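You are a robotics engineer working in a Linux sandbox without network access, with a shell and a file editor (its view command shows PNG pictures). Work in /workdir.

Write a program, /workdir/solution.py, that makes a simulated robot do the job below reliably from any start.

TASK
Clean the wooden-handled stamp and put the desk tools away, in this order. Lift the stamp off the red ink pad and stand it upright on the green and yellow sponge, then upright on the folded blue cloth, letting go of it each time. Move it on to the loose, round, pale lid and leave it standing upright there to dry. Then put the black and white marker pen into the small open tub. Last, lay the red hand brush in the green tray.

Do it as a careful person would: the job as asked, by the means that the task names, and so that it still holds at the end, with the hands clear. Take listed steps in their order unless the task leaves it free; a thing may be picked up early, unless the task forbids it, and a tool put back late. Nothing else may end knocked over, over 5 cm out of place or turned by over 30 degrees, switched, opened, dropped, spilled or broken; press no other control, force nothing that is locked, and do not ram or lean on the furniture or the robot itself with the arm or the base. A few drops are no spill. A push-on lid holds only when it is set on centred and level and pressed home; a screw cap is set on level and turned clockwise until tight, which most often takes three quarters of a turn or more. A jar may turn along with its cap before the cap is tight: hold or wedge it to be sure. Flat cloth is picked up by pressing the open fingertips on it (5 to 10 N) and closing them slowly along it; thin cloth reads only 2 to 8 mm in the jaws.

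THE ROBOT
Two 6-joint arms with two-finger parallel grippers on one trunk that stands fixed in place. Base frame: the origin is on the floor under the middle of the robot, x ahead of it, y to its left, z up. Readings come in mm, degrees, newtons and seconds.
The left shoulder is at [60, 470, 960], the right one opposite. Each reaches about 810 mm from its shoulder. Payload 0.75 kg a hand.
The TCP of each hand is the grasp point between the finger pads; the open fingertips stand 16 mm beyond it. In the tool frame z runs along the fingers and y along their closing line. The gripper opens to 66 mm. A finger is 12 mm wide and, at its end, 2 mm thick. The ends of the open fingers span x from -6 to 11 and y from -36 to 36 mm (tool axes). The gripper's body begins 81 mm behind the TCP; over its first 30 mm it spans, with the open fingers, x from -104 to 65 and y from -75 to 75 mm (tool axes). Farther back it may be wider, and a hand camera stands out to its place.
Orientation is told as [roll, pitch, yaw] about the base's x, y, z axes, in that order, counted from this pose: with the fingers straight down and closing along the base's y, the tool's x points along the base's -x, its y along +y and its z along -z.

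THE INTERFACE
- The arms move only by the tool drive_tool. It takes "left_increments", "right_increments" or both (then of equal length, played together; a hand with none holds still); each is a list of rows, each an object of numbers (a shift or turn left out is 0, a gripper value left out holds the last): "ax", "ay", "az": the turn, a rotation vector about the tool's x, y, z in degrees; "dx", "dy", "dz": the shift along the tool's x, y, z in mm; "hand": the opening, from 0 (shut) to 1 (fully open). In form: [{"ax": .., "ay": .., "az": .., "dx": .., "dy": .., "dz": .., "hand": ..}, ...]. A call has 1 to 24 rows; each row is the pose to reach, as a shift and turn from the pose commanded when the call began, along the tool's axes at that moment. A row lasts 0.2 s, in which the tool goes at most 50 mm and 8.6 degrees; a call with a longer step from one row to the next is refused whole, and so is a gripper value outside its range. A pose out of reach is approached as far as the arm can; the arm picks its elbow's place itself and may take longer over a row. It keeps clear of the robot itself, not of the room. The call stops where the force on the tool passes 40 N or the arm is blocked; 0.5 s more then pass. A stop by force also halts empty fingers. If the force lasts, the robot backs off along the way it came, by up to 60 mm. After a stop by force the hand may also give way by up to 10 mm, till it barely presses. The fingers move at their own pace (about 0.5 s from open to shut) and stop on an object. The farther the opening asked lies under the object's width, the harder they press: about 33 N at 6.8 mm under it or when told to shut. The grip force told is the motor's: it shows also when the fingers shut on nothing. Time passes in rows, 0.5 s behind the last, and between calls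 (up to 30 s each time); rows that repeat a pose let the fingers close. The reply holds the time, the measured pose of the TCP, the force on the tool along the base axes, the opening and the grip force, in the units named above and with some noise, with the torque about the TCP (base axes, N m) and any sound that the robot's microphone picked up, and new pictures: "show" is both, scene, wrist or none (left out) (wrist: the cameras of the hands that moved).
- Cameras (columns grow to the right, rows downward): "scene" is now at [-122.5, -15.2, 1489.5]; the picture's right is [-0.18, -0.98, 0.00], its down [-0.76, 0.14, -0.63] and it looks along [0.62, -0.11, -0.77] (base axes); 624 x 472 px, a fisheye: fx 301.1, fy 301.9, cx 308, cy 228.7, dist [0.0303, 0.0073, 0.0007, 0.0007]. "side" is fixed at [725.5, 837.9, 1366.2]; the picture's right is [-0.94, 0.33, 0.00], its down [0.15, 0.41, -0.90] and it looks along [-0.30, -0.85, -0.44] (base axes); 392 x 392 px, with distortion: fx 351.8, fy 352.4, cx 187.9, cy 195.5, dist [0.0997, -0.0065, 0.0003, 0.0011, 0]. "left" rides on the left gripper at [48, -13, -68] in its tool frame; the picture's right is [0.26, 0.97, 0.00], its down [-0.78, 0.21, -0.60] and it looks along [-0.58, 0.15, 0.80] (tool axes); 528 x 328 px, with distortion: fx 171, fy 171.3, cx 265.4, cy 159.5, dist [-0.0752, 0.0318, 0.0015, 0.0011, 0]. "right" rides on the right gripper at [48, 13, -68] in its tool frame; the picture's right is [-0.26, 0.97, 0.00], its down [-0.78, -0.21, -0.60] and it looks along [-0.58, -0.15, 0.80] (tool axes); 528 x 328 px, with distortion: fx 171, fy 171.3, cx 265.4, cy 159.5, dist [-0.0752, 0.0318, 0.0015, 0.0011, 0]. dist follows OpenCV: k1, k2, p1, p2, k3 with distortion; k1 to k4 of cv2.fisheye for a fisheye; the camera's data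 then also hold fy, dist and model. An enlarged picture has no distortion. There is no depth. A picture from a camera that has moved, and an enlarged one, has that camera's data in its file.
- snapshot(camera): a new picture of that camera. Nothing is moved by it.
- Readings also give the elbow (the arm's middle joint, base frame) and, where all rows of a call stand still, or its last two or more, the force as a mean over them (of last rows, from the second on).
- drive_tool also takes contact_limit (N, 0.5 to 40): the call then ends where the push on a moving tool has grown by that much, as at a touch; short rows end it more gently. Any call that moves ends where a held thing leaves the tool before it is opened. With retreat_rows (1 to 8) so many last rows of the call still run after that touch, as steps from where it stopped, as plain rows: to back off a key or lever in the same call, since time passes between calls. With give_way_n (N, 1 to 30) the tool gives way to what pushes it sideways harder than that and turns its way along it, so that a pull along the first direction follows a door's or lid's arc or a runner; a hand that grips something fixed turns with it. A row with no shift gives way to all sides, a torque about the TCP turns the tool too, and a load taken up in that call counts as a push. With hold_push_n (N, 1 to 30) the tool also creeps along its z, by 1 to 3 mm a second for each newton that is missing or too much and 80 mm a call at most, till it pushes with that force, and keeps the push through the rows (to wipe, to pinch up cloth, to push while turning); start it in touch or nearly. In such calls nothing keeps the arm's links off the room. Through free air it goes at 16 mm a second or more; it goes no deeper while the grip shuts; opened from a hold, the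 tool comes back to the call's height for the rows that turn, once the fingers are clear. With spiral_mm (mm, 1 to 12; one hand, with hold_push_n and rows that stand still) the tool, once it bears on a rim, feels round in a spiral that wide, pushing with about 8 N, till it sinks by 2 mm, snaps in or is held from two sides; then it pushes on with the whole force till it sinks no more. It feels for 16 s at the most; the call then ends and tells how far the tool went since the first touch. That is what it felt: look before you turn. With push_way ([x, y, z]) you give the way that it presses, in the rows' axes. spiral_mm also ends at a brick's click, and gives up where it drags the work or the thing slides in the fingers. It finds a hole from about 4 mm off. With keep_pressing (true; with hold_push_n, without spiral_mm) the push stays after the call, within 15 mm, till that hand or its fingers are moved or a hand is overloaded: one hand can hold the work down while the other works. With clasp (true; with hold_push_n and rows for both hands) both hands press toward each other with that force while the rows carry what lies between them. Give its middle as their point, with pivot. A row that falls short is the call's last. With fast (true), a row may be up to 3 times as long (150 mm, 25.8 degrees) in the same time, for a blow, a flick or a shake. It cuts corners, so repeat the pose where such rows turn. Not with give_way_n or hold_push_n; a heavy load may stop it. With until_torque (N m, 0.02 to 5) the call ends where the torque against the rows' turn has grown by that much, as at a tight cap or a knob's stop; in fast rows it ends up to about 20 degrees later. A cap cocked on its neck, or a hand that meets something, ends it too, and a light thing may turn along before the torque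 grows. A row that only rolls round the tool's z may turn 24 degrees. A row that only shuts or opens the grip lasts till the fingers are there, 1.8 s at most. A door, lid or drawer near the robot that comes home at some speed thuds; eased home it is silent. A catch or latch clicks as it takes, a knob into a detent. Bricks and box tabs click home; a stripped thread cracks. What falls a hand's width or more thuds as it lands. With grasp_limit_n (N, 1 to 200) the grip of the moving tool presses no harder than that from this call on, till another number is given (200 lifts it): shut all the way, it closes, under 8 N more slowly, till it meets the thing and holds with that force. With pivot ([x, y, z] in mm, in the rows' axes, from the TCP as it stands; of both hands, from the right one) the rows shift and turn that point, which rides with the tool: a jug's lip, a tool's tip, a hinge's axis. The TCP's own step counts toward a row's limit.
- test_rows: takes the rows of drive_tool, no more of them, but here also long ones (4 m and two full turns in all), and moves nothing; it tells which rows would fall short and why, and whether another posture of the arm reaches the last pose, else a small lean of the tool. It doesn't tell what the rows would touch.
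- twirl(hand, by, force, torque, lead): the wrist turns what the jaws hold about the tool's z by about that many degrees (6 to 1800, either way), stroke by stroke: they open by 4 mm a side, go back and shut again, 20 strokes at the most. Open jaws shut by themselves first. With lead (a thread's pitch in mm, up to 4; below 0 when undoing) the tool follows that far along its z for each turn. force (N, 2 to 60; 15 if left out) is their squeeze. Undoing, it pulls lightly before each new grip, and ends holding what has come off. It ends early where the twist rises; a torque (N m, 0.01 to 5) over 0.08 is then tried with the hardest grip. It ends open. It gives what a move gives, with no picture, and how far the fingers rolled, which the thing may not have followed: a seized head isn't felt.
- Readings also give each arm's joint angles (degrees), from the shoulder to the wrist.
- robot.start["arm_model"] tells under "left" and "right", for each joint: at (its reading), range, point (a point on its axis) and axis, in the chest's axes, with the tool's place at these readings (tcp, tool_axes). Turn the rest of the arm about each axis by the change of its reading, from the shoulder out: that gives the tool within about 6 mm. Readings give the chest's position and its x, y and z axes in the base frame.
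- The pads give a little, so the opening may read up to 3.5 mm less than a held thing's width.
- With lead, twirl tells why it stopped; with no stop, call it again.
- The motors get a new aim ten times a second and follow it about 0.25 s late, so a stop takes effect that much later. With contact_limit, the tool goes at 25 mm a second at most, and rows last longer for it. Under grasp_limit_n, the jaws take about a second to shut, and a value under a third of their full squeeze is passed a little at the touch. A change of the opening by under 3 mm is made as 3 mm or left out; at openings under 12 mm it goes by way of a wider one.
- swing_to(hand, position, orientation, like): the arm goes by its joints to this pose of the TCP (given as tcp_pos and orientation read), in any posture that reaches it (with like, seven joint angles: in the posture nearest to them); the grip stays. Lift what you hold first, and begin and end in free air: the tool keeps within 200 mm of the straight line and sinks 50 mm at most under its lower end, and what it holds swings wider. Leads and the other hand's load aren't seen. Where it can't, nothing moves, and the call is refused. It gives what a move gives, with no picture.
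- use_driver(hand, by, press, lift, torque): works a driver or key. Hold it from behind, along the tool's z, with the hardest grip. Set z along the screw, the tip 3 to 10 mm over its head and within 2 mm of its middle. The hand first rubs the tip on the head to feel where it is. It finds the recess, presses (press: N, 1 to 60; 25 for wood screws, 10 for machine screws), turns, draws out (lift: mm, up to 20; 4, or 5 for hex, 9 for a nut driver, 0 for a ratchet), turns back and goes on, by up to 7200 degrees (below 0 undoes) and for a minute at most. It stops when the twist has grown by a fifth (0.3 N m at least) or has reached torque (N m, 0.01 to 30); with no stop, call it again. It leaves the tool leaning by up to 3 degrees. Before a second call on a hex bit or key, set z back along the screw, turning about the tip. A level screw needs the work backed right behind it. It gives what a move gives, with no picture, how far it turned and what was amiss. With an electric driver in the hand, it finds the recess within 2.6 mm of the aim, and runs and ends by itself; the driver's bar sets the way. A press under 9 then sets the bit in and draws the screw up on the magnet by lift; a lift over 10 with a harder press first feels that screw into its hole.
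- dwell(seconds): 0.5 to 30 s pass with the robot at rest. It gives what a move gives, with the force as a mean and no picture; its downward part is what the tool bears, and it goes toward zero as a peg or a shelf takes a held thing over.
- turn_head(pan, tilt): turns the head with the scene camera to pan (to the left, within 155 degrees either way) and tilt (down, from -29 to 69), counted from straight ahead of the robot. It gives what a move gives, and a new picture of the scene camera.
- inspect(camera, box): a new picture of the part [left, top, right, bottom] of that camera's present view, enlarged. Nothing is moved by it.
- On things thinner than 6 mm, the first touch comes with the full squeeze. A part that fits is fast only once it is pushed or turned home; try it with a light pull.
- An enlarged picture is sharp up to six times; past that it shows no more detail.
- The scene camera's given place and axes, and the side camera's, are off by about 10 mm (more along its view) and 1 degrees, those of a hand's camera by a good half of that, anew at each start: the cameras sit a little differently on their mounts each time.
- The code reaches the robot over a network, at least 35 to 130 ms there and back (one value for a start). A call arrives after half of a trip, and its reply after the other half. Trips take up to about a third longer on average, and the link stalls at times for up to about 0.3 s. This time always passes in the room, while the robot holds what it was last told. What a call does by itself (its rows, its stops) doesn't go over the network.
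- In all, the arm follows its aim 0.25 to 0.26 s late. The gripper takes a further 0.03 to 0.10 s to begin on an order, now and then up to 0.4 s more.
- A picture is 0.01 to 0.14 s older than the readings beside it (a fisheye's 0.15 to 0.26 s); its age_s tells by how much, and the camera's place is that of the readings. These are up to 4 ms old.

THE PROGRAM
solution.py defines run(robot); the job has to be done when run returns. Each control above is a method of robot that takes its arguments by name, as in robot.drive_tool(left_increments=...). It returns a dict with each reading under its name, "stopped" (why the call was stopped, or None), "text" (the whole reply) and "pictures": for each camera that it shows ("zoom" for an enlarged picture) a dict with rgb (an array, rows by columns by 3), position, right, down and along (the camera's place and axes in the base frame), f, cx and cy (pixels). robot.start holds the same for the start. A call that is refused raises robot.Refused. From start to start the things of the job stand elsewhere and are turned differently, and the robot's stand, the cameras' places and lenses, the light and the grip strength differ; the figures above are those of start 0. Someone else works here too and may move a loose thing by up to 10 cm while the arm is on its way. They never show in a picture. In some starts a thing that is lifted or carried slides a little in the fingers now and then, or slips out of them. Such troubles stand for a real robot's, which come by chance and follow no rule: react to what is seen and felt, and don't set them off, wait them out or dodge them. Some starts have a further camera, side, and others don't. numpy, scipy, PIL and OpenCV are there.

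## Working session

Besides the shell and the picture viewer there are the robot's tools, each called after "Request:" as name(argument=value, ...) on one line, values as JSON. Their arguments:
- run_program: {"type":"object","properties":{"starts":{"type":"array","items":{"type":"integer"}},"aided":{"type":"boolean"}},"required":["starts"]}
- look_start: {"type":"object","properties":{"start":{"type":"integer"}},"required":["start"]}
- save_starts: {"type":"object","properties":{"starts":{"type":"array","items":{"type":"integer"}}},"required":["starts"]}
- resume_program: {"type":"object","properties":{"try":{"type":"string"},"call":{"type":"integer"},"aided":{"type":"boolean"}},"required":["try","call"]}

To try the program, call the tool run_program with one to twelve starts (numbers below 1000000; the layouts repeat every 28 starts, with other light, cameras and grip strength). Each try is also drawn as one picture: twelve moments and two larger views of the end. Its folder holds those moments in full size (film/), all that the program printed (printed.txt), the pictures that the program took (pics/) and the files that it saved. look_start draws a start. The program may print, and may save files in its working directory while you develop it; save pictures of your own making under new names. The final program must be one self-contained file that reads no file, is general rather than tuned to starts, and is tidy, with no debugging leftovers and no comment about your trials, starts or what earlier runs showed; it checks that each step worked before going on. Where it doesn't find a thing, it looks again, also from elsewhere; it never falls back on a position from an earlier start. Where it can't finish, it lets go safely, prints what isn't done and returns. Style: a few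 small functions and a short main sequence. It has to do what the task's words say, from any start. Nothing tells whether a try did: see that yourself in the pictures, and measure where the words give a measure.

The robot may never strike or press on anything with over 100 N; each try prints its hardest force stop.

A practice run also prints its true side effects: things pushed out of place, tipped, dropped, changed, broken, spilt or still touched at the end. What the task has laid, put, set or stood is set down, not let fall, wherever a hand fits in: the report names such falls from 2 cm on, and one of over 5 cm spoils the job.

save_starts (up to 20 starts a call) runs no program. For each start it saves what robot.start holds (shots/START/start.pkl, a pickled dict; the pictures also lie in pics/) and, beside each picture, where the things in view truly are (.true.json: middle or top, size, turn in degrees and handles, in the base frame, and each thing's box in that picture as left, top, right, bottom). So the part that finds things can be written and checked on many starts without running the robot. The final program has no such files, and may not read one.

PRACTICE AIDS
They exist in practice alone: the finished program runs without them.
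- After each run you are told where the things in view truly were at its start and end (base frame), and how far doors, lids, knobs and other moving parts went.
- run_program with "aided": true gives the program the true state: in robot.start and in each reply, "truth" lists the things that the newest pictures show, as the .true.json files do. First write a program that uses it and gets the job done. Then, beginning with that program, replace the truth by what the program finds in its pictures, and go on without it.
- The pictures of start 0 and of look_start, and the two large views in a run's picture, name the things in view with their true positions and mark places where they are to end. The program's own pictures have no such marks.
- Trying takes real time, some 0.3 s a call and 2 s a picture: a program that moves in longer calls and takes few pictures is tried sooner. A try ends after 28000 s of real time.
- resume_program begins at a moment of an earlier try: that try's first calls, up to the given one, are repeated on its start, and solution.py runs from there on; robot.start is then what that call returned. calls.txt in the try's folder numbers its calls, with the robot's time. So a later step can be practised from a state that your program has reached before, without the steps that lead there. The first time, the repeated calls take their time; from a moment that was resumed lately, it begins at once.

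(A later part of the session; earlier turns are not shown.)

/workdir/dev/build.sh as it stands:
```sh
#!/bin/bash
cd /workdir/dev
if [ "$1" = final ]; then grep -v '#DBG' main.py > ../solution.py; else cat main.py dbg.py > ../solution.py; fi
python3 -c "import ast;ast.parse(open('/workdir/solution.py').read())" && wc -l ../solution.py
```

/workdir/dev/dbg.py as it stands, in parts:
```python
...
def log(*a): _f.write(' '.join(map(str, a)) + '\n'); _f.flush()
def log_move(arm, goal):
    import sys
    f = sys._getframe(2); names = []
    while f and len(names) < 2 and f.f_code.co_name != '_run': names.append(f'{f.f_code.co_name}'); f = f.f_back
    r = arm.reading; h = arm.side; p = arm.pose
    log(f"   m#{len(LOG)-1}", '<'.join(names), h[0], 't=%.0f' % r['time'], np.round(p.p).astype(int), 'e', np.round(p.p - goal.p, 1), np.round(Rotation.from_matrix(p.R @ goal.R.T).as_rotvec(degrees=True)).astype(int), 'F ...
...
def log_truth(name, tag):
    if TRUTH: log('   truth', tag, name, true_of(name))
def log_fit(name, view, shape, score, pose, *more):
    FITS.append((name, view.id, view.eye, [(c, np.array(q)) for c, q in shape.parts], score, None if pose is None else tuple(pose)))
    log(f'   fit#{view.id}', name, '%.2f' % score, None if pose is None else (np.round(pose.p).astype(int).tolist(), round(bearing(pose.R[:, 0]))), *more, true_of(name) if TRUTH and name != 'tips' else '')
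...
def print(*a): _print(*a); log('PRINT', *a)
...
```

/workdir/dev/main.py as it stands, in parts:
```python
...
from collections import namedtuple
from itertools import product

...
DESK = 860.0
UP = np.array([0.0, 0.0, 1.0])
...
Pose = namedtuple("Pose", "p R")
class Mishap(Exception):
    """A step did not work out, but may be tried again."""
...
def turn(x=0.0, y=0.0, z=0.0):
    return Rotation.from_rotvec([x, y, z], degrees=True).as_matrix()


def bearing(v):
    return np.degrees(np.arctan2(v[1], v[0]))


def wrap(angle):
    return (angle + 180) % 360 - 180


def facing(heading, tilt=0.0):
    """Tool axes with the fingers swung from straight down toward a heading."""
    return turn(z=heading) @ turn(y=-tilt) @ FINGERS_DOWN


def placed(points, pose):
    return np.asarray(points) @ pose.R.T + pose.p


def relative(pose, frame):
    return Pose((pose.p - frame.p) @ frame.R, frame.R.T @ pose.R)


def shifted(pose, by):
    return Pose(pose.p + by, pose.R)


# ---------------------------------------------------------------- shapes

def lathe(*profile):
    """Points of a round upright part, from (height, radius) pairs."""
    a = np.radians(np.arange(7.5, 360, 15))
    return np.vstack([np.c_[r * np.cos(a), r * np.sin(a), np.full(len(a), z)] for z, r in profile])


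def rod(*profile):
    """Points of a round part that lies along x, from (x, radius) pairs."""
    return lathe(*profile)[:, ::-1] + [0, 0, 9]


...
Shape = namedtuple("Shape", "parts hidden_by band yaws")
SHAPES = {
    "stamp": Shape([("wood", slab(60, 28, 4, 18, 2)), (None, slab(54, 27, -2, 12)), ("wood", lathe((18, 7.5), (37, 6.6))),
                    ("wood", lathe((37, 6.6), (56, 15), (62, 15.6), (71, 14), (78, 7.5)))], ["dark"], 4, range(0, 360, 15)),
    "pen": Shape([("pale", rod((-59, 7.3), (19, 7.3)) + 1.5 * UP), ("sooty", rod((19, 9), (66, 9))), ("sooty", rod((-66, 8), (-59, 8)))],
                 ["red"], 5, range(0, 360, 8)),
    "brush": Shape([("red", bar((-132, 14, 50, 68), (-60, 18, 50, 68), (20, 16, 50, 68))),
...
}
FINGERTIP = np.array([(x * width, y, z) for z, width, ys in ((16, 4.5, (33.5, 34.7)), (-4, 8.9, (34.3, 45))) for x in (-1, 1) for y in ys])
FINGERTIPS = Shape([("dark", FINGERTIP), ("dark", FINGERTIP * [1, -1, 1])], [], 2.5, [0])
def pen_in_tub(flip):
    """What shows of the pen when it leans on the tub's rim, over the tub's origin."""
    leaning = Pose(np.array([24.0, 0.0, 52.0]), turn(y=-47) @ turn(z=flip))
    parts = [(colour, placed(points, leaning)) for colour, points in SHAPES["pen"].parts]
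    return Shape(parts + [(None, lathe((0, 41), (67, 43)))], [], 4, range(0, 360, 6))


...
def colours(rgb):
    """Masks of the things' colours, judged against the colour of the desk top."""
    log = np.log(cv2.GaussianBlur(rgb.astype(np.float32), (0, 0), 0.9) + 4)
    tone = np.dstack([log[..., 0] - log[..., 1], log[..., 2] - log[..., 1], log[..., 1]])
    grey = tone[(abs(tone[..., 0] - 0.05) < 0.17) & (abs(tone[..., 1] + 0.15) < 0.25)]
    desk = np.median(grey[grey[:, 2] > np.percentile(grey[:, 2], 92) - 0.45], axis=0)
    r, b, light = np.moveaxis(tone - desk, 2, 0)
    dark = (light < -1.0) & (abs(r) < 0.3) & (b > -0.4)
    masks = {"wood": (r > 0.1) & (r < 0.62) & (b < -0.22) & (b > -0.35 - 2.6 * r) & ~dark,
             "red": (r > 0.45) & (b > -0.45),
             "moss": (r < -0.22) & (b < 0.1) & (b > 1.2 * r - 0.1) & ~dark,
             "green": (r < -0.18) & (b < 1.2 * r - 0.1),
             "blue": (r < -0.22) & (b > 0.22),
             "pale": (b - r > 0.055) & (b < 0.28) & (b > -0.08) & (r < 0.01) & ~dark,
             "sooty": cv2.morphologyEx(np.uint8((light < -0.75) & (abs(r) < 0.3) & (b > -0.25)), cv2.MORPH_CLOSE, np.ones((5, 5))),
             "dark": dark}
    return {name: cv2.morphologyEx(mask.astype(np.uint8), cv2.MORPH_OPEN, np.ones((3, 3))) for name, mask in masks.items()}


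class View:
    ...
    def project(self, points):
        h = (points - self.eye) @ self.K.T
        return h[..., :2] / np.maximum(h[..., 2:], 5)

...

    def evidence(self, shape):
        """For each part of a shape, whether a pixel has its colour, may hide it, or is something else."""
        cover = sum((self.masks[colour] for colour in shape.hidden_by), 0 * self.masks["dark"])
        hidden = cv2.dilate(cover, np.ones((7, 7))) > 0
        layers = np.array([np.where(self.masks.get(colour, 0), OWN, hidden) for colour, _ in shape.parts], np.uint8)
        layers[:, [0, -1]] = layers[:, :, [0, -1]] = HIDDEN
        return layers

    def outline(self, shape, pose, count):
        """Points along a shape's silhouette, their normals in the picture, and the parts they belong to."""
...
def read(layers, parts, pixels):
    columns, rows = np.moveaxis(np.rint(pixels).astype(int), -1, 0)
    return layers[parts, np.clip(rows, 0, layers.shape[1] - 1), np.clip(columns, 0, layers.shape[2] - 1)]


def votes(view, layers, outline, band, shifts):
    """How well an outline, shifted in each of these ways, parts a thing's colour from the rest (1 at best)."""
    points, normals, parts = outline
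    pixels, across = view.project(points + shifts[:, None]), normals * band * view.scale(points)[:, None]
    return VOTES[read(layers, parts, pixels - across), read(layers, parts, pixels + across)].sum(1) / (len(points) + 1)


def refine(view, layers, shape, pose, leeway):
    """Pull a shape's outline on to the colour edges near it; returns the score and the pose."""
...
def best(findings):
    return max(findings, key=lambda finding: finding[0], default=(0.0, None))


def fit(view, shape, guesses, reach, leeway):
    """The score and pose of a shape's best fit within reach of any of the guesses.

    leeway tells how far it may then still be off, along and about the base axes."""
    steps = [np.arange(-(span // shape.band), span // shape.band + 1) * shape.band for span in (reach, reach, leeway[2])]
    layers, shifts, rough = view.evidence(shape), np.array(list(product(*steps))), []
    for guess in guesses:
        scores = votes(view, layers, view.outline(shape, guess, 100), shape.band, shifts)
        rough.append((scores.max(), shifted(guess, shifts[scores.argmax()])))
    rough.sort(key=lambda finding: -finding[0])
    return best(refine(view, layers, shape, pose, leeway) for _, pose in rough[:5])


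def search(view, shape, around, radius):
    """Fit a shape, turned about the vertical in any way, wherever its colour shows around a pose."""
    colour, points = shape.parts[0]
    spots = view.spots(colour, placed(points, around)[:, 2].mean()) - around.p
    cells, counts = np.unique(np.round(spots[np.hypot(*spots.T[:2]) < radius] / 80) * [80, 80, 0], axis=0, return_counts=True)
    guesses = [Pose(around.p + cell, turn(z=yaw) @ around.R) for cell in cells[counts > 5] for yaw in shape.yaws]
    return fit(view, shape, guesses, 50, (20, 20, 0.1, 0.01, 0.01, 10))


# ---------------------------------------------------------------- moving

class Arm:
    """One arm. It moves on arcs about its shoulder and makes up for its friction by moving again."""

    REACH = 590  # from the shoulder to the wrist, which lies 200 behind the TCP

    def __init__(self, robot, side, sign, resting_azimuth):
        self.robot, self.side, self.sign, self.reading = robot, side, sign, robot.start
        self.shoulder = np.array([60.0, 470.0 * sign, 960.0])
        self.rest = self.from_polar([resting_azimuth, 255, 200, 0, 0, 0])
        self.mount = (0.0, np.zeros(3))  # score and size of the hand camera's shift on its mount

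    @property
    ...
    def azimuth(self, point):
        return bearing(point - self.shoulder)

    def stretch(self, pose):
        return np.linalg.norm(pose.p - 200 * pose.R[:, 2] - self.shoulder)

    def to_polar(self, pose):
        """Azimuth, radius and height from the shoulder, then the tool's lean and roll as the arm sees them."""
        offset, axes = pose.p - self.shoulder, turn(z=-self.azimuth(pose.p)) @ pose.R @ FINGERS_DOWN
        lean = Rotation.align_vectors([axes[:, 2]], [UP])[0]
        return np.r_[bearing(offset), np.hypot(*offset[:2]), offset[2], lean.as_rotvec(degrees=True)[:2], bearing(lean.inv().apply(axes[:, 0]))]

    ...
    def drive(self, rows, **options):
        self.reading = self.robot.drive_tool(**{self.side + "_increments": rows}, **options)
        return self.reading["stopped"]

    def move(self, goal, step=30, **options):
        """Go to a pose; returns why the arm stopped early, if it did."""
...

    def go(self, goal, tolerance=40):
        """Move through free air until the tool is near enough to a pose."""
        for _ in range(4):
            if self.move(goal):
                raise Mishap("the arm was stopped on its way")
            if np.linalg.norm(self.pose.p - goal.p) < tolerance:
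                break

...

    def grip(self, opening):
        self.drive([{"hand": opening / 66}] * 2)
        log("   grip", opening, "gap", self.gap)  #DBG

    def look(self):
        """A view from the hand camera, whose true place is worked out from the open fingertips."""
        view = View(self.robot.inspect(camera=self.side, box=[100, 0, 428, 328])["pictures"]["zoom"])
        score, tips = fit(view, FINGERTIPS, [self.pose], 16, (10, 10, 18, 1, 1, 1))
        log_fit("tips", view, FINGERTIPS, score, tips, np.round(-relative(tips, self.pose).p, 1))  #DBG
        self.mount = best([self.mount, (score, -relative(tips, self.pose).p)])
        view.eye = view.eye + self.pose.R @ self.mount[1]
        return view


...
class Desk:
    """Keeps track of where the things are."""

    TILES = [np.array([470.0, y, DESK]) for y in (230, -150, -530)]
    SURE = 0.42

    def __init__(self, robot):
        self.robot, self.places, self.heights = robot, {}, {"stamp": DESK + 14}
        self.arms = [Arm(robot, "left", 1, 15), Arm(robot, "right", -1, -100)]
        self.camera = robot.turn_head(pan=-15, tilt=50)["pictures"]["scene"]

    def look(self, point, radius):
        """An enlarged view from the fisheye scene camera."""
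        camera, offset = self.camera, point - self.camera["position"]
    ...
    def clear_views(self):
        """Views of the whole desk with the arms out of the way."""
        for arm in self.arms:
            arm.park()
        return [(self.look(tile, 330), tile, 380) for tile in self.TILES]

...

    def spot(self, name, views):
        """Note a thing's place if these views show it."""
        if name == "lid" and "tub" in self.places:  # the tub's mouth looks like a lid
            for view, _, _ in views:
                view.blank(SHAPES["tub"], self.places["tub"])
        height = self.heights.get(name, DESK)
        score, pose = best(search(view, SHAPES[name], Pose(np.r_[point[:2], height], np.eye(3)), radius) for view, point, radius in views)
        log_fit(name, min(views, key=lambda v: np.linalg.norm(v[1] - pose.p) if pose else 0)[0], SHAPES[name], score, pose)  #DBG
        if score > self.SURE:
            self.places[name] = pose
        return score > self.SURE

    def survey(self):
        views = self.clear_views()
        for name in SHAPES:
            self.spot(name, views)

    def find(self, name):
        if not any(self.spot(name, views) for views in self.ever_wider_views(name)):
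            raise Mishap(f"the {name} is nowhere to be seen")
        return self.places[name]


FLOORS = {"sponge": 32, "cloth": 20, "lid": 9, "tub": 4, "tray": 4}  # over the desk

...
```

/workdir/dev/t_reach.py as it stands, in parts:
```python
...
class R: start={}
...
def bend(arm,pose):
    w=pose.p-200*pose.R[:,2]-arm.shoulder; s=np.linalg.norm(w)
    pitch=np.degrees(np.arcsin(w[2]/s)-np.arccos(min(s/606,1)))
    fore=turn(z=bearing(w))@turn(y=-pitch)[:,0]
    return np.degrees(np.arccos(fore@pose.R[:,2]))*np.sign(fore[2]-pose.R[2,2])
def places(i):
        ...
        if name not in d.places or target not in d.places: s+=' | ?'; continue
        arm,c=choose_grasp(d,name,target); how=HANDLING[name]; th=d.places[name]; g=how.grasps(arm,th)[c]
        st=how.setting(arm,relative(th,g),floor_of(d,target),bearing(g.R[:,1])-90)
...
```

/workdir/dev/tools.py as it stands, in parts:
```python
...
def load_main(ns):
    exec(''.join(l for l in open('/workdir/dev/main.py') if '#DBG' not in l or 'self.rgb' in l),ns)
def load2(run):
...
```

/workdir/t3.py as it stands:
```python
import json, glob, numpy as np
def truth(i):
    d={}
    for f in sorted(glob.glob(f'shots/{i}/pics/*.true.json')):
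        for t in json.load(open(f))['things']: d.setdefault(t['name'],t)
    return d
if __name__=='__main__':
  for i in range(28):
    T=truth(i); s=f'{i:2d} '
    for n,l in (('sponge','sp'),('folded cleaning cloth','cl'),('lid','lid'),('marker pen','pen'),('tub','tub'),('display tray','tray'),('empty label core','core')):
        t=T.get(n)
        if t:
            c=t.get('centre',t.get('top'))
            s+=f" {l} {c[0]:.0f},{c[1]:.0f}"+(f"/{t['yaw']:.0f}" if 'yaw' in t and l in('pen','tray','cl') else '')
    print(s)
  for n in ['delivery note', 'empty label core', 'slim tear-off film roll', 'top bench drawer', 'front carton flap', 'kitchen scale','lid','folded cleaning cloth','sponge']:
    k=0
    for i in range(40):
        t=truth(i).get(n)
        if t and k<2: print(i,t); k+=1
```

View /workdir/m.png

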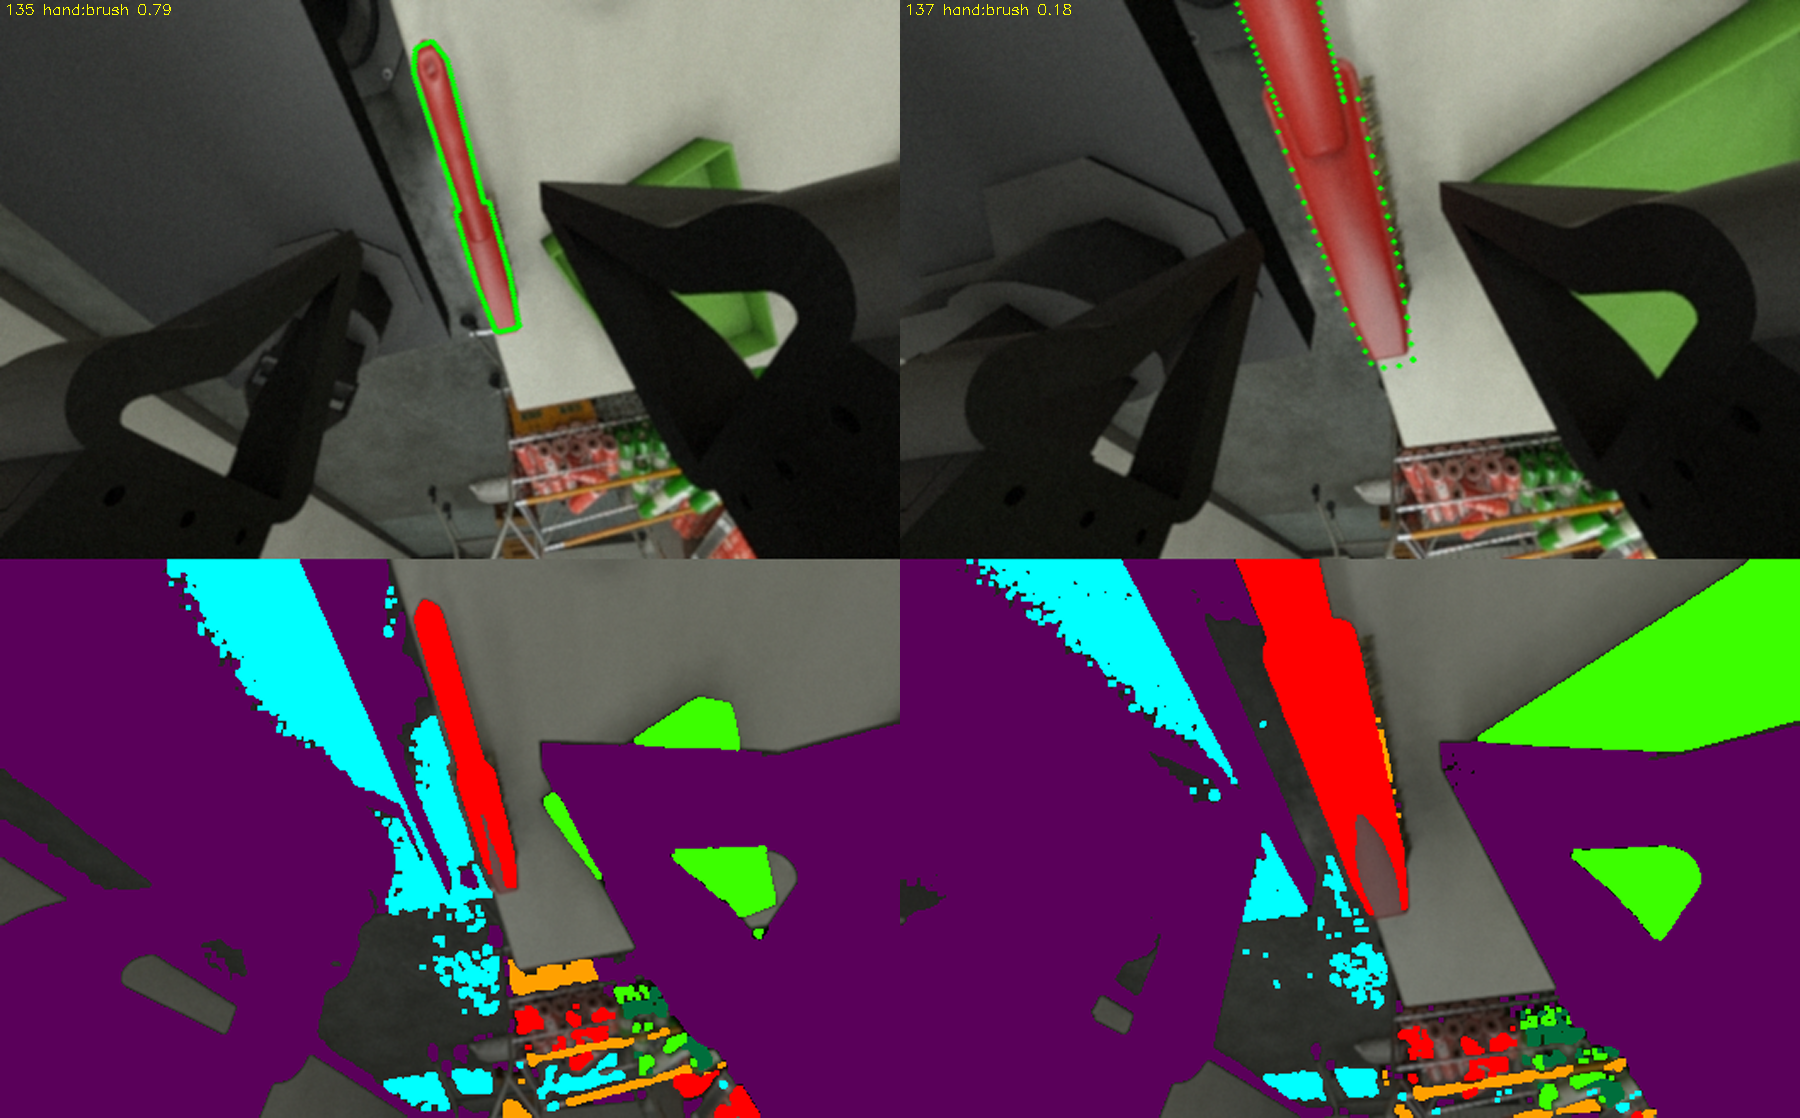

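```bash
cd /workdir && cp dev/main.py dev/main_v1.py && python3 - <<'EOF'
s=open('dev/main.py').read()
def rep(a,b,n=1):
    global s
    assert s.count(a)>=1,a
    s=s.replace(a,b) if n==0 else s.replace(a,b,n)
def between(a,b,new):
    global s
    i=s.index(a); j=s.index(b,i) if b else len(s)
    s=s[:i]+new+s[j:]

rep('''def wrap(angle):''','''def slant(v):
    """The angle between a direction and straight up."""
    return np.degrees(np.arctan2(np.hypot(v[0], v[1]), v[2]))


def wrap(angle):''')
rep('''def placed(points, pose):''','''def heading_of(tool):
    return bearing(tool.R[:, 1]) - 90


def placed(points, pose):''')
rep('''    return Pose(pose.p + by, pose.R)
''','''    return Pose(pose.p + by, pose.R)


def at_height(pose, height):
    return Pose(np.r_[pose.p[:2], height], pose.R)


def apart(a, b):
    """The level distance between two poses."""
    return np.hypot(*(a.p - b.p)[:2])


def is_upright(pose):
    return abs(pose.R[2, 2]) > 0.8
''')
rep('''FINGERTIP = np''','''UPRIGHT = Pose(np.zeros(3), np.eye(3))
FALLEN = {"stamp": [Pose(15 * UP, turn(x=90)), Pose(35 * UP, turn(y=108))], "brush": [Pose(18 * UP, turn(x=90)), Pose(18 * UP, turn(x=-90))]}
# In the hand's shade the pen's barrel has the colour of the desk.
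HELD = {**SHAPES, "pen": Shape([(None, SHAPES["pen"].parts[0][1]), *SHAPES["pen"].parts[1:]], [], 4, [0])}
FINGERTIP = np''')
rep('''    grey = tone[(abs(tone[..., 0] - 0.05) < 0.17) & (abs(tone[..., 1] + 0.15) < 0.25)]
''','''    tint = np.maximum(abs(tone[..., 0] - 0.05) / 0.17, abs(tone[..., 1] + 0.15) / 0.25)
    grey = tone[tint <= max(1, tint.min())]
''')
between('def fit(view','# ---------------------------------------------------------------- moving','''def fit(view, shape, guesses, reach, leeway):
    """The score and pose of a shape's best fit within reach (level, upright) of any of the guesses.

    leeway tells how far it may then still be off, along and about the base axes."""
    steps = [np.arange(-(span // shape.band), span // shape.band + 1) * shape.band for span in (reach[0], *reach)]
    layers, shifts, rough = view.evidence(shape), np.array(list(product(*steps))), []
    for guess in guesses:
        scores = votes(view, layers, view.outline(shape, guess, 100), shape.band, shifts)
        rough.append((scores.max(), shifted(guess, shifts[scores.argmax()])))
    rough.sort(key=lambda finding: -finding[0])
    return best(refine(view, layers, shape, pose, leeway) for _, pose in rough[:5])


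def search(view, name, point, radius, leeway=(20, 20, 0.1, 0.01, 0.01, 10)):
    """Fit a thing wherever its colour shows around a point of the level that it rests on, however it lies."""
    shape, findings = SHAPES[name], []
    colour, points = shape.parts[0]
    for posture in [UPRIGHT, *FALLEN.get(name, [])]:
        middle = placed(points, posture).mean(0)
        spots = view.spots(colour, point[2] + middle[2]) - point
        cells, counts = np.unique(np.round(spots[np.hypot(*spots.T[:2]) < radius] / 80) * [80, 80, 0], axis=0, return_counts=True)
        guesses = [Pose(point + cell + posture.p - turn(z=yaw) @ middle * [1, 1, 0], turn(z=yaw) @ posture.R)
                   for cell in cells[counts > 5] for yaw in shape.yaws]
        score, pose = fit(view, shape, guesses, (44, 0), leeway)
        findings.append((score - 0.1 * (posture is not UPRIGHT), pose))
        if score > 0.75:
            break
    return best(findings)


''')
rep('''REACH = 590 ''','''REACH = 580 ''')
rep('''        self.mount = (0.0, np.zeros(3))  # score and size of the hand camera's shift on its mount
''','''        self.mount = (0.22, np.zeros(3))  # score and size of the hand camera's shift on its mount
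        self.taken_at = None  # the tool's pose where it took up what it holds
''')
rep('''    def to_polar(self, pose):''','''    def bend(self, pose):
        """How far the wrist is from straight, for a tool that faces away from the shoulder."""
        forearm = slant(pose.p - 200 * pose.R[:, 2] - self.shoulder) + np.degrees(np.arccos(min(self.stretch(pose) / 606, 1)))
        return abs(slant(pose.R[:, 2]) - forearm)

    def to_polar(self, pose):''')
between('    def go(self','    def grip(self','''    def go(self, goal, tolerance=40, step=30):
        """Move through free air until the tool is near enough to a pose."""
        stops = 0
        for _ in range(4):
            stops += bool(self.move(goal, step))
            if np.linalg.norm(self.pose.p - goal.p) < tolerance:
                break
            if stops > 1:
                raise Mishap("the arm was stopped on its way")

    def rise(self, height):
        """Lift the tool, drawing it in where the elbow would come too straight."""
        for _ in range(3):
            if self.pose.p[2] < height - 15:
                goal = at_height(self.pose, height)
                excess = max(self.stretch(goal) - max(self.stretch(self.pose), 550), 0)
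                self.move(shifted(goal, turn(z=self.azimuth(goal.p)) @ [-excess, 0, 0]))

    def park(self):
        if np.linalg.norm(self.pose.p - self.rest.p) > 60:
            self.rise(1070)
            self.move(self.rest, step=45)

    def touch_down(self):
        """Creep straight down till something bears the tool."""
        for _ in range(4):
            before = self.pose.p[2]
            self.drive([{}] * 16, hold_push_n=1.5, push_way=(-self.pose.R[2]).tolist())
            log_move(self, self.pose)  #DBG
            if before - self.pose.p[2] < 3:
                break

''')
rep('''[self.pose], 16, (10''','''[self.pose], (16, 18), (10''')
rep('''        self.camera = robot.turn_head''','''        for arm in self.arms:
            arm.look()
        self.camera = robot.turn_head''')
rep('''def spot(self, name, views):''','''def spot(self, name, views, sure=0.42):''')
rep('''    SURE = 0.42
''','')
rep('''self.SURE''','sure',0)
rep('''search(view, SHAPES[name], Pose(np.r_[point[:2], height], np.eye(3)), radius)''','''search(view, name, np.r_[point[:2], height], radius)''')
between('FLOORS = {',None,'''# ---------------------------------------------------------------- grasps and settings

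FLOORS = {"sponge": 32, "cloth": 20, "lid": 9, "tub": 4, "tray": 4}  # over the desk


def stamp_grasps(arm, stamp):
    """By the knob; a fallen stamp so that the hand can stand it up."""
    knob, axis = placed([0, 0, 61], stamp), stamp.R[:, 2]
    if is_upright(stamp):
        return [Pose(knob, facing(arm.azimuth(knob), tilt)) for tilt in (30, 40, 50, 60)]
    return [Pose(knob, facing(bearing(axis), 68 - slant(axis)))]


def pen_grasps(arm, pen):
    """Near either end, with the long part toward the tool's x."""
    return [Pose(placed([43 * end, 0, 16], pen), facing(bearing(end * pen.R[:, 0]))) for end in (-1, 1)]


def brush_grasps(arm, brush):
    """Where it balances; a fallen brush by the root of its handle."""
    point = placed([-20, 0, 62] if is_upright(brush) else [40, 0, 66], brush)
    return [Pose(point, facing(bearing(end * brush.R[:, 0]))) for end in (-1, 1)]


def tool_over(spot, foot, axes):
    """The tool's pose that puts a point of the held thing on a spot."""
    return Pose(spot - axes @ foot, axes)


def tilt_for(axis):
    """The tilt of the fingers that makes an axis of the held thing point up."""
    return np.degrees(np.arctan2(-axis[0], -axis[2]))


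def askew(arm, point):
    """A heading at which the wrist never comes straight, however the fingers are tilted."""
    return arm.azimuth(point) - 25 * arm.sign


def stamp_setting(arm, held, place, heading):
    """On the middle of its place, or a little nearer if that is at the end of the arm's reach."""
    outward, tilt = turn(z=arm.azimuth(place.p))[:, 0], tilt_for(held.R[:, 2])
    spot = place.p - outward * np.clip((place.p - arm.shoulder) @ outward - 720, 0, 30)
    return tool_over(spot, held.p, facing(askew(arm, spot) if tilt > 64 else arm.azimuth(spot), tilt))


def pen_setting(arm, held, tub, heading):
    """Leaning in the tub."""
    heading, end = askew(arm, tub.p), np.sign(held.R[0, 0])
    spot = tub.p + turn(z=heading) @ [-14, 0, 10]
    return tool_over(spot, placed([64 * end, 0, 9], held), facing(heading, tilt_for(-end * held.R[:, 0]) - 28))


def brush_setting(arm, held, tray, heading):
    """Along the tray, turned as little as need be, and toward its near side if it is far away."""
    heading += wrap(2 * (bearing(tray.R[:, 0]) - heading)) / 2
    inward = tray.R[:, 1] * np.sign((arm.shoulder - tray.p) @ tray.R[:, 1])
    spot = tray.p + inward * np.clip(np.hypot(*(tray.p - arm.shoulder)[:2]) - 520, 0, 40)
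    return tool_over(spot, placed([-6, 0, 0], held) if is_upright(held) else placed([0, 0, 35], held) + [0, 0, 18], facing(heading))


# How each thing is handled: the ways to grasp and to set it, the distance from which the hand first looks at it, the
# jaws' opening as they come, the lift over its place before it goes down, and how far it may seem turned in the hand.
Handling = namedtuple("Handling", "grasps setting distance opening hover slack")
HANDLING = {"stamp": Handling(stamp_grasps, stamp_setting, 135, 66, 45, 0.1),
            "pen": Handling(pen_grasps, pen_setting, 135, 38, 95, 5),
            "brush": Handling(brush_grasps, brush_setting, 170, 66, 70, 3)}
CARRY = 1025  # the TCP's height with a thing in the hand


def floor_of(desk, target):
    return at_height(desk.places[target], DESK + FLOORS[target])


def crowding(desk, name, grasp):
    """How far the tall things come into the room that the hand needs for a grasp."""
    tall = [placed([(x, 0, 0) for x in range(-half, half + 1, 10)], desk.places[other])
            for other, half in (("brush", 140), ("stamp", 10), ("tub", 20)) if other != name and other in desk.places]
    return max([0.0] + [110 - np.hypot(*(points - grasp.p).T[:2]).min() for points in tall])


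def choose_grasp(desk, arms, name, thing, target):
    """The arm and the grasp that leave most reach and room at both ends of the way."""
    how = HANDLING[name]

    def cost(arm, grasp):
        setting = how.setting(arm, relative(thing, grasp), floor_of(desk, target), heading_of(grasp))
        ends = [(arm.stretch(end), abs(arm.to_polar(end)[5])) for end in (shifted(grasp, 20 * UP), shifted(setting, 30 * UP))]
        strain = sum(max(stretch - 545, 0) + max(stretch - 575, 0) + 3 * max(roll - 155, 0) + 0.03 * roll for stretch, roll in ends)
        straight_wrist = 5 * max(10 - arm.bend(setting), 0) * (name == "stamp")
        return strain + straight_wrist + crowding(desk, name, grasp) + 30 * (1 + grasp.R[2, 2]) + 0.02 * arm.stretch(grasp)

    options = [(cost(arm, grasp), arm, index) for arm in arms for index, grasp in enumerate(how.grasps(arm, thing))]
    log("   options", [(round(c), a.side[0], i) for c, a, i in options])  #DBG
    return min(options, key=lambda option: option[0])[1:]


# ---------------------------------------------------------------- picking up

def lookout(name, thing, grasp):
    """The tool's pose from which the hand camera sees all of a thing."""
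    axes = facing(heading_of(grasp), np.clip(tilt_for(grasp.R[2]), 0, 30))
    middle = placed(np.vstack([points for _, points in SHAPES[name].parts]).mean(0), thing)
    return Pose(middle - axes @ [-32, 0, HANDLING[name].distance], axes)


def sight(arm, name, expected, reach):
    """A thing's pose by the hand camera, with the slant taken out that the arm's sag adds."""
    view, shape, leeway = arm.look(), SHAPES[name], (15, 15, reach / 3, 3, 3, 8)
    guesses = [Pose(expected.p, turn(z=yaw) @ expected.R) for yaw in (0, -8, 8)]
    score, pose = fit(view, shape, guesses, (reach, reach / 3), leeway)
    score /= max(view.share(shape, pose), 0.2)
    log_fit("hand:" + name, view, shape, score, pose, np.round(pose.p - expected.p, 1))  #DBG
    if score < 0.55 and reach > 30:
        score, pose = best([(score, pose), search(view, name, np.r_[expected.p[:2], DESK], 170, leeway)])
        log_fit("hand:search:" + name, view, shape, score, pose, np.round(pose.p - expected.p, 1))  #DBG
    if score < 0.3:
        raise Mishap(f"the {name} is not where it was")
    posture = max([UPRIGHT, *FALLEN.get(name, [])], key=lambda posture: posture.R[2] @ pose.R[2])
    level = turn(z=bearing(pose.R @ posture.R[0])) @ posture.R
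    pivot = relative(HANDLING[name].grasps(arm, pose)[0], pose).p * [name != "pen", 1, 1]
    return Pose(pose.p + (pose.R - level) @ pivot, level)


def approach(desk, arm, name, target):
    """Close in on a thing under the hand camera's eye; returns the thing's pose and the grasp."""
    grasps, thing = HANDLING[name].grasps, desk.places[name]
    for _ in range(3):
        choice = choose_grasp(desk, [arm], name, thing, target)[1]
        above, expected = lookout(name, thing, grasps(arm, thing)[choice]), thing
        if apart(arm.pose, above) > 80 or abs(wrap(heading_of(arm.pose) - heading_of(above))) > 30:
            arm.rise(1070)
            arm.go(at_height(above, 1080))
        arm.go(above)
        thing = sight(arm, name, expected, 60)
        if apart(thing, expected) < 60 and np.trace(thing.R @ expected.R.T) > 2.8:
            break
    else:
        raise Mishap(f"the {name} can't be made out")
    grasp = grasps(arm, thing)[choice]
    arm.go(shifted(grasp, -55 * grasp.R[:, 2]), 6)
    thing = sight(arm, name, thing, 18)
    return thing, grasps(arm, thing)[choice]


def way_out(desk, pen, skew):
    """The sideways shift that takes the pen out from under the brush's handle."""
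    if "brush" not in desk.places:
        return np.zeros(3)
    brush = shifted(desk.places["brush"], skew)
    points = placed([(x, 0, 0) for x in range(-67, 68, 10)], relative(pen, brush))
    side = np.sign(points[:, 1].mean())
    return side * brush.R[:, 1] * max([0.0] + [42 - side * y for x, y, _ in points if abs(x) < 165])


def check_hold(arm, name):
    if not 10 < arm.gap < 45:
        raise Mishap(f"the {name} is not in the hand")


def pick(desk, arm, name, target):
    """Take a thing up; returns its pose in the hand, and how the arm's readings differ from the scene camera's."""
    thing, grasp = approach(desk, arm, name, target)
    arm.grip(HANDLING[name].opening)
    arm.go(shifted(grasp, -32 * grasp.R[:, 2]), 3)
    if is_upright(thing) and name != "pen":
        arm.go(shifted(grasp, -12 * grasp.R[:, 2]))
        arm.go(grasp, 6)
        thing = at_height(thing, np.clip(desk.places[name].p[2], thing.p[2] - 3, thing.p[2] + 12))
    else:
        arm.go(shifted(grasp, 22 * UP))
        arm.touch_down()
        thing = shifted(thing, (arm.pose.p[2] - grasp.p[2]) * UP)
    arm.grip(0)
    log_truth(name, "grasped")  #DBG
    check_hold(arm, name)
    held, arm.taken_at = relative(thing, arm.pose), arm.pose
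    skew = (thing.p - desk.places[name].p) * [1, 1, 0] * (apart(thing, desk.places[name]) < 60)
    aside = way_out(desk, thing, skew) if name == "pen" else np.zeros(3)
    if aside.any():
        arm.go(shifted(arm.pose, 22 * UP), 6)
        arm.go(shifted(arm.pose, aside))
    arm.rise(CARRY)
    log_truth(name, "lifted")  #DBG
    check_hold(arm, name)
    return held, skew


# ---------------------------------------------------------------- putting down

def line_up(desk, arm, name, target, held, skew):
    """Bring a held thing over its place, as the scene camera sees both; returns the tool's pose for setting it down."""
    how, heading = HANDLING[name], heading_of(arm.pose)
    for looks in range(6):
        setting = how.setting(arm, held, shifted(floor_of(desk, target), skew), heading)
        hover = shifted(setting, how.hover * UP)
        if looks and apart(arm.pose, hover) < 6:
            break
        height = max(hover.p[2] + 20, CARRY * (apart(arm.pose, hover) > 40))
        arm.rise(height)
        arm.go(at_height(hover, height))
        arm.go(hover, 5)
        check_hold(arm, name)
        view = desk.look(desk.places[target].p + 50 * UP, 230)
        if desk.spot(target, [(view, desk.places[target].p, 200)], sure=0.3):
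            by_arm = Pose(placed(held.p, arm.pose), arm.pose.R @ held.R)
            score, seen = fit(view, HELD[name], [shifted(by_arm, -skew), by_arm], (36, 0), (20, 20, 0.1, how.slack, how.slack, 5))
            log_fit("held:" + name, view, HELD[name], score, seen, np.round(seen.p + skew - by_arm.p, 1), np.round(Rotation.from_matrix(seen.R @ by_arm.R.T).as_rotvec(degrees=True)))  #DBG
            if score > 0.12:
                held = relative(shifted(seen, skew), arm.pose)
    return setting


def put(desk, arm, name, target, held, skew):
    """Set a held thing down on its place; if it comes to bear at the wrong height, aim anew."""
    for _ in range(2):
        setting = line_up(desk, arm, name, target, held, skew)
        log_truth(name, "hover")  #DBG
        if name == "pen":  # it would turn in the fingers before the touch is felt
            arm.go(shifted(setting, 30 * UP), step=10)
            arm.go(setting, 4, step=5)
        else:
            arm.touch_down()
        check_hold(arm, name)
        log_truth(name, "down"); log("   dz %.1f" % (arm.pose.p[2] - setting.p[2]))  #DBG
        if abs(arm.pose.p[2] - setting.p[2]) < 15:
            break
    let_go(arm)
    desk.heights[name], desk.places[name] = DESK + FLOORS[target], floor_of(desk, target)


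def let_go(arm):
    arm.grip(min(66, arm.gap + 32))
    arm.taken_at = None
    arm.move(shifted(arm.pose, -55 * arm.pose.R[:, 2] + 35 * UP))
    arm.grip(66)
    arm.rise(1070)


def retreat(arm):
    """After a mishap: put back what is still in the hand, and get out of the way."""
    if arm.taken_at and arm.gap > 5:
        arm.rise(CARRY)
        arm.move(at_height(arm.taken_at, CARRY))
        arm.touch_down()
    if arm.gap < 60:
        let_go(arm)
    arm.park()


# ---------------------------------------------------------------- the job

def is_in_place(desk, name, target):
    place = desk.find(target)
    if name == "pen":
        view, guesses = desk.look(place.p + 40 * UP, 230), [Pose(place.p, turn(z=yaw)) for yaw in range(0, 360, 6)]
        score, pose = best(fit(view, pen_in_tub(flip), guesses, (8, 0), (5, 5, 3, 3, 3, 5)) for flip in (0, 180))
        log_fit("pen in tub", view, pen_in_tub(0), score, pose)  #DBG
        if score > 0.5:
            return True
    thing = desk.find(name)
    offset = abs(relative(thing, place).p[:2])
    log("   offset", np.round(offset, 1))  #DBG
    room = {"sponge": (28, 18), "cloth": (55, 55), "lid": (18, 18), "tub": (0, 0), "tray": (35, 75)}[target]
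    return all(offset < room) and (is_upright(thing) or name == "brush")


def transfer(desk, name, target):
    """Move a thing to its place until it is seen to be there."""
    for attempts_left in reversed(range(7)):
        try:
            if is_in_place(desk, name, target):
                return True
            if attempts_left:
                arm = choose_grasp(desk, desk.arms, name, desk.places[name], target)[0]
                log("==", name, target, arm.side)  #DBG
                desk.arms[arm is desk.arms[0]].park()
                put(desk, arm, name, target, *pick(desk, arm, name, target))
                log_truth(name, "left"); log_truth(target, "left")  #DBG
        except (Mishap, desk.robot.Refused) as mishap:
            print(f"{name} to {target}: {mishap}")
            for arm in desk.arms:
                retreat(arm)
    return False


STEPS = [("stamp", "sponge"), ("stamp", "cloth"), ("stamp", "lid"), ("pen", "tub"), ("brush", "tray")]


def run(robot):
    desk = Desk(robot)
    desk.survey()
    todo = list(dropwhile(lambda step: transfer(desk, *step), STEPS))
    if not todo:
        todo = [step for step in STEPS[2:4] if not transfer(desk, *step)]  # these must still hold
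    for arm in desk.arms:
        arm.park()
    print("Not done: " + ", ".join(f"{name} to {target}" for name, target in todo) if todo else "Done.")
''')
rep('from itertools import product','from itertools import dropwhile, product')
rep('''    def evidence(self, shape):''','''    def share(self, shape, pose):
        """How much of a shape's outline lies within the picture."""
        pixels = self.project(self.outline(shape, pose, 100)[0])
        return ((pixels > 0) & (pixels < self.masks["dark"].shape[::-1])).all(1).mean()

    def evidence(self, shape):''')
open('dev/main.py','w').write(s)
EOF
sed -i 's/arm,c=choose_grasp(d,name,target)/arm,c=choose_grasp(d,d.arms,name,d.places[name],target)/' dev/t_reach.py; python3 dev/t_reach.py; dev/build.sh
```

```text
 0 | l0 s337,507 b46 | l3 s417,553 b14 | l3 s553,338 b-14 | l1 s578,541 b32 r-105 | r1 s460,600 r58,65
 1 | l0 s345,493 b44 | l1 s460,516 b33 | r0 s531,412 b33 | r1 s387,313 b-33 r62 | r0 s277,429 r73,101
 2 | l0 s369,492 b44 | l3 s401,532 b10 | r1 s545,353 b16 | r1 s215,320 b-32 r-120 | r0 s276,409 r-100,-79
 3 | l0 s355,509 b46 | l3 s418,529 b10 | r3 s523,309 b-16 | r1 s404,432 b-29 r-29 | r1 s254,427 r-96,-79
 4 | l0 s353,517 b47 | l2 s453,525 b22 | r1 s519,370 b17 | r1 s388,353 b-31 r-78 | r0 s249,423 r71,81
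 5 | l0 s367,466 b41 | l3 s374,553 b14 | r3 s553,350 b-13 | r1 s371,343 b-31 r46 | r0 s273,467 r-110,-53
 6 | l0 s284,254 b36 | l0 s254,465 b39 | l0 s465,417 b34 | r1 s405,324 b-32 r13 | r0 s236,511 r-98,-17
 7 | l1 s390,531 b37 | l3 s475,537 b11 | r0 s465,335 b29 | r0 s378,369 b-31 r-37 | r1 s289,481 r-77,-87
 8 | l2 s271,544 b27 | l2 s544,541 b25 | l3 s516,340 b-14 | r0 s464,496 b30 r-132 | r0 s379,577 r62,76
 9 | l0 s356,487 b43 | l3 s396,542 b12 | r1 s525,366 b17 | r1 s380,349 b-31 r-72 | r1 s265,432 r-61,-68
10 | l0 s304,414 b37 | l0 s414,514 b45 | l0 s514,423 b34 | r1 s462,426 b-29 r39 | r1 s357,452 r58,69
11 | l0 s277,354 b34 | l0 s354,508 b45 | l0 s508,402 b32 | r1 s450,398 b-30 r140 | r0 s256,459 r71,90
12 | l0 s304,502 b45 | l2 s438,532 b23 | l3 s507,332 b-15 | r0 s530,485 b29 r-11 | r0 s286,455 r68,77
13 | l0 s427,480 b43 | r2 s545,462 b13 | r0 s525,333 b29 | r1 s319,371 b-31 r5 | r1 s269,413 r-91,-78
14 | l0 s372,522 b48 | l2 s458,512 b20 | r0 s507,384 b31 | r1 s351,330 b-32 r27 | r1 s260,421 r-75,-102
15 | l0 s341,473 b42 | l1 s439,511 b33 | r0 s535,417 b34 | r0 s390,381 b-30 r34 | r0 s283,421 r-109,-67
16 | l0 s298,437 b38 | l1 s403,517 b34 | l1 s517,394 b19 | r1 s437,398 b-30 r79 | r0 s245,423 r76,76
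17 | l0 s371,474 b42 | l3 s382,550 b14 | r1 s525,351 b16 | r1 s383,345 b-31 r5 | r1 s254,424 r70,93
18 | l0 s410,472 b42 | l3 s380,553 b14 | r0 s535,348 b29 | r0 s326,359 b-31 r44 | r0 s276,377 r-51,-75
19 | l0 s292,447 b39 | l0 s447,497 b43 | l0 s497,421 b34 | r0 s444,408 b-30 r29 | r0 s303,465 r48,78
20 | l0 s347,434 b38 | l2 s369,534 b24 | r1 s540,376 b17 | r1 s400,383 b-30 r-39 | r1 s251,400 r-87,-82
21 | l0 s386,518 b48 | l3 s428,553 b14 | r1 s515,336 b15 | r0 s334,318 b-32 r109 | r0 s248,436 r-79,-87
22 | l0 s383,481 b43 | l3 s390,553 b14 | r1 s540,340 b15 | r1 s280,332 b-32 r66 | r1 s339,424 r-59,-89
23 | l0 s369,490 b44 | r2 s554,489 b17 | r1 s518,353 b16 | r0 s327,336 b-32 r105 | r0 s299,453 r-88,-86
24 | l1 s385,505 b33 | l3 s449,553 b14 | r1 s518,306 b14 | r0 s297,381 b-30 r47 | r1 s296,475 r-80,-78
25 | l0 s360,477 b42 | l2 s413,531 b23 | r1 s513,362 b17 | r1 s399,314 b-33 r114 | r1 s276,452 r86,81
26 | l0 s291,381 b35 | l1 s347,507 b32 | l0 s540,419 b34 | r1 s460,413 b-30 r91 | r1 s293,422 r59,65
27 | l0 s300,488 b44 | l3 s397,526 b9 | l3 s526,340 b-14 | r1 s406,346 b-31 r-128 | r0 s248,440 r78,69
809 ../solution.py
```

```bash
cd /workdir && python3 - <<'EOF'
s=open('dev/main.py').read()
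s=s.replace(''' * [name != "pen", 1, 1]''','').replace('brush_setting, 170,','brush_setting, 150,')
open('dev/main.py','w').write(s)
EOF
dev/build.sh
```

```text
809 ../solution.py
```

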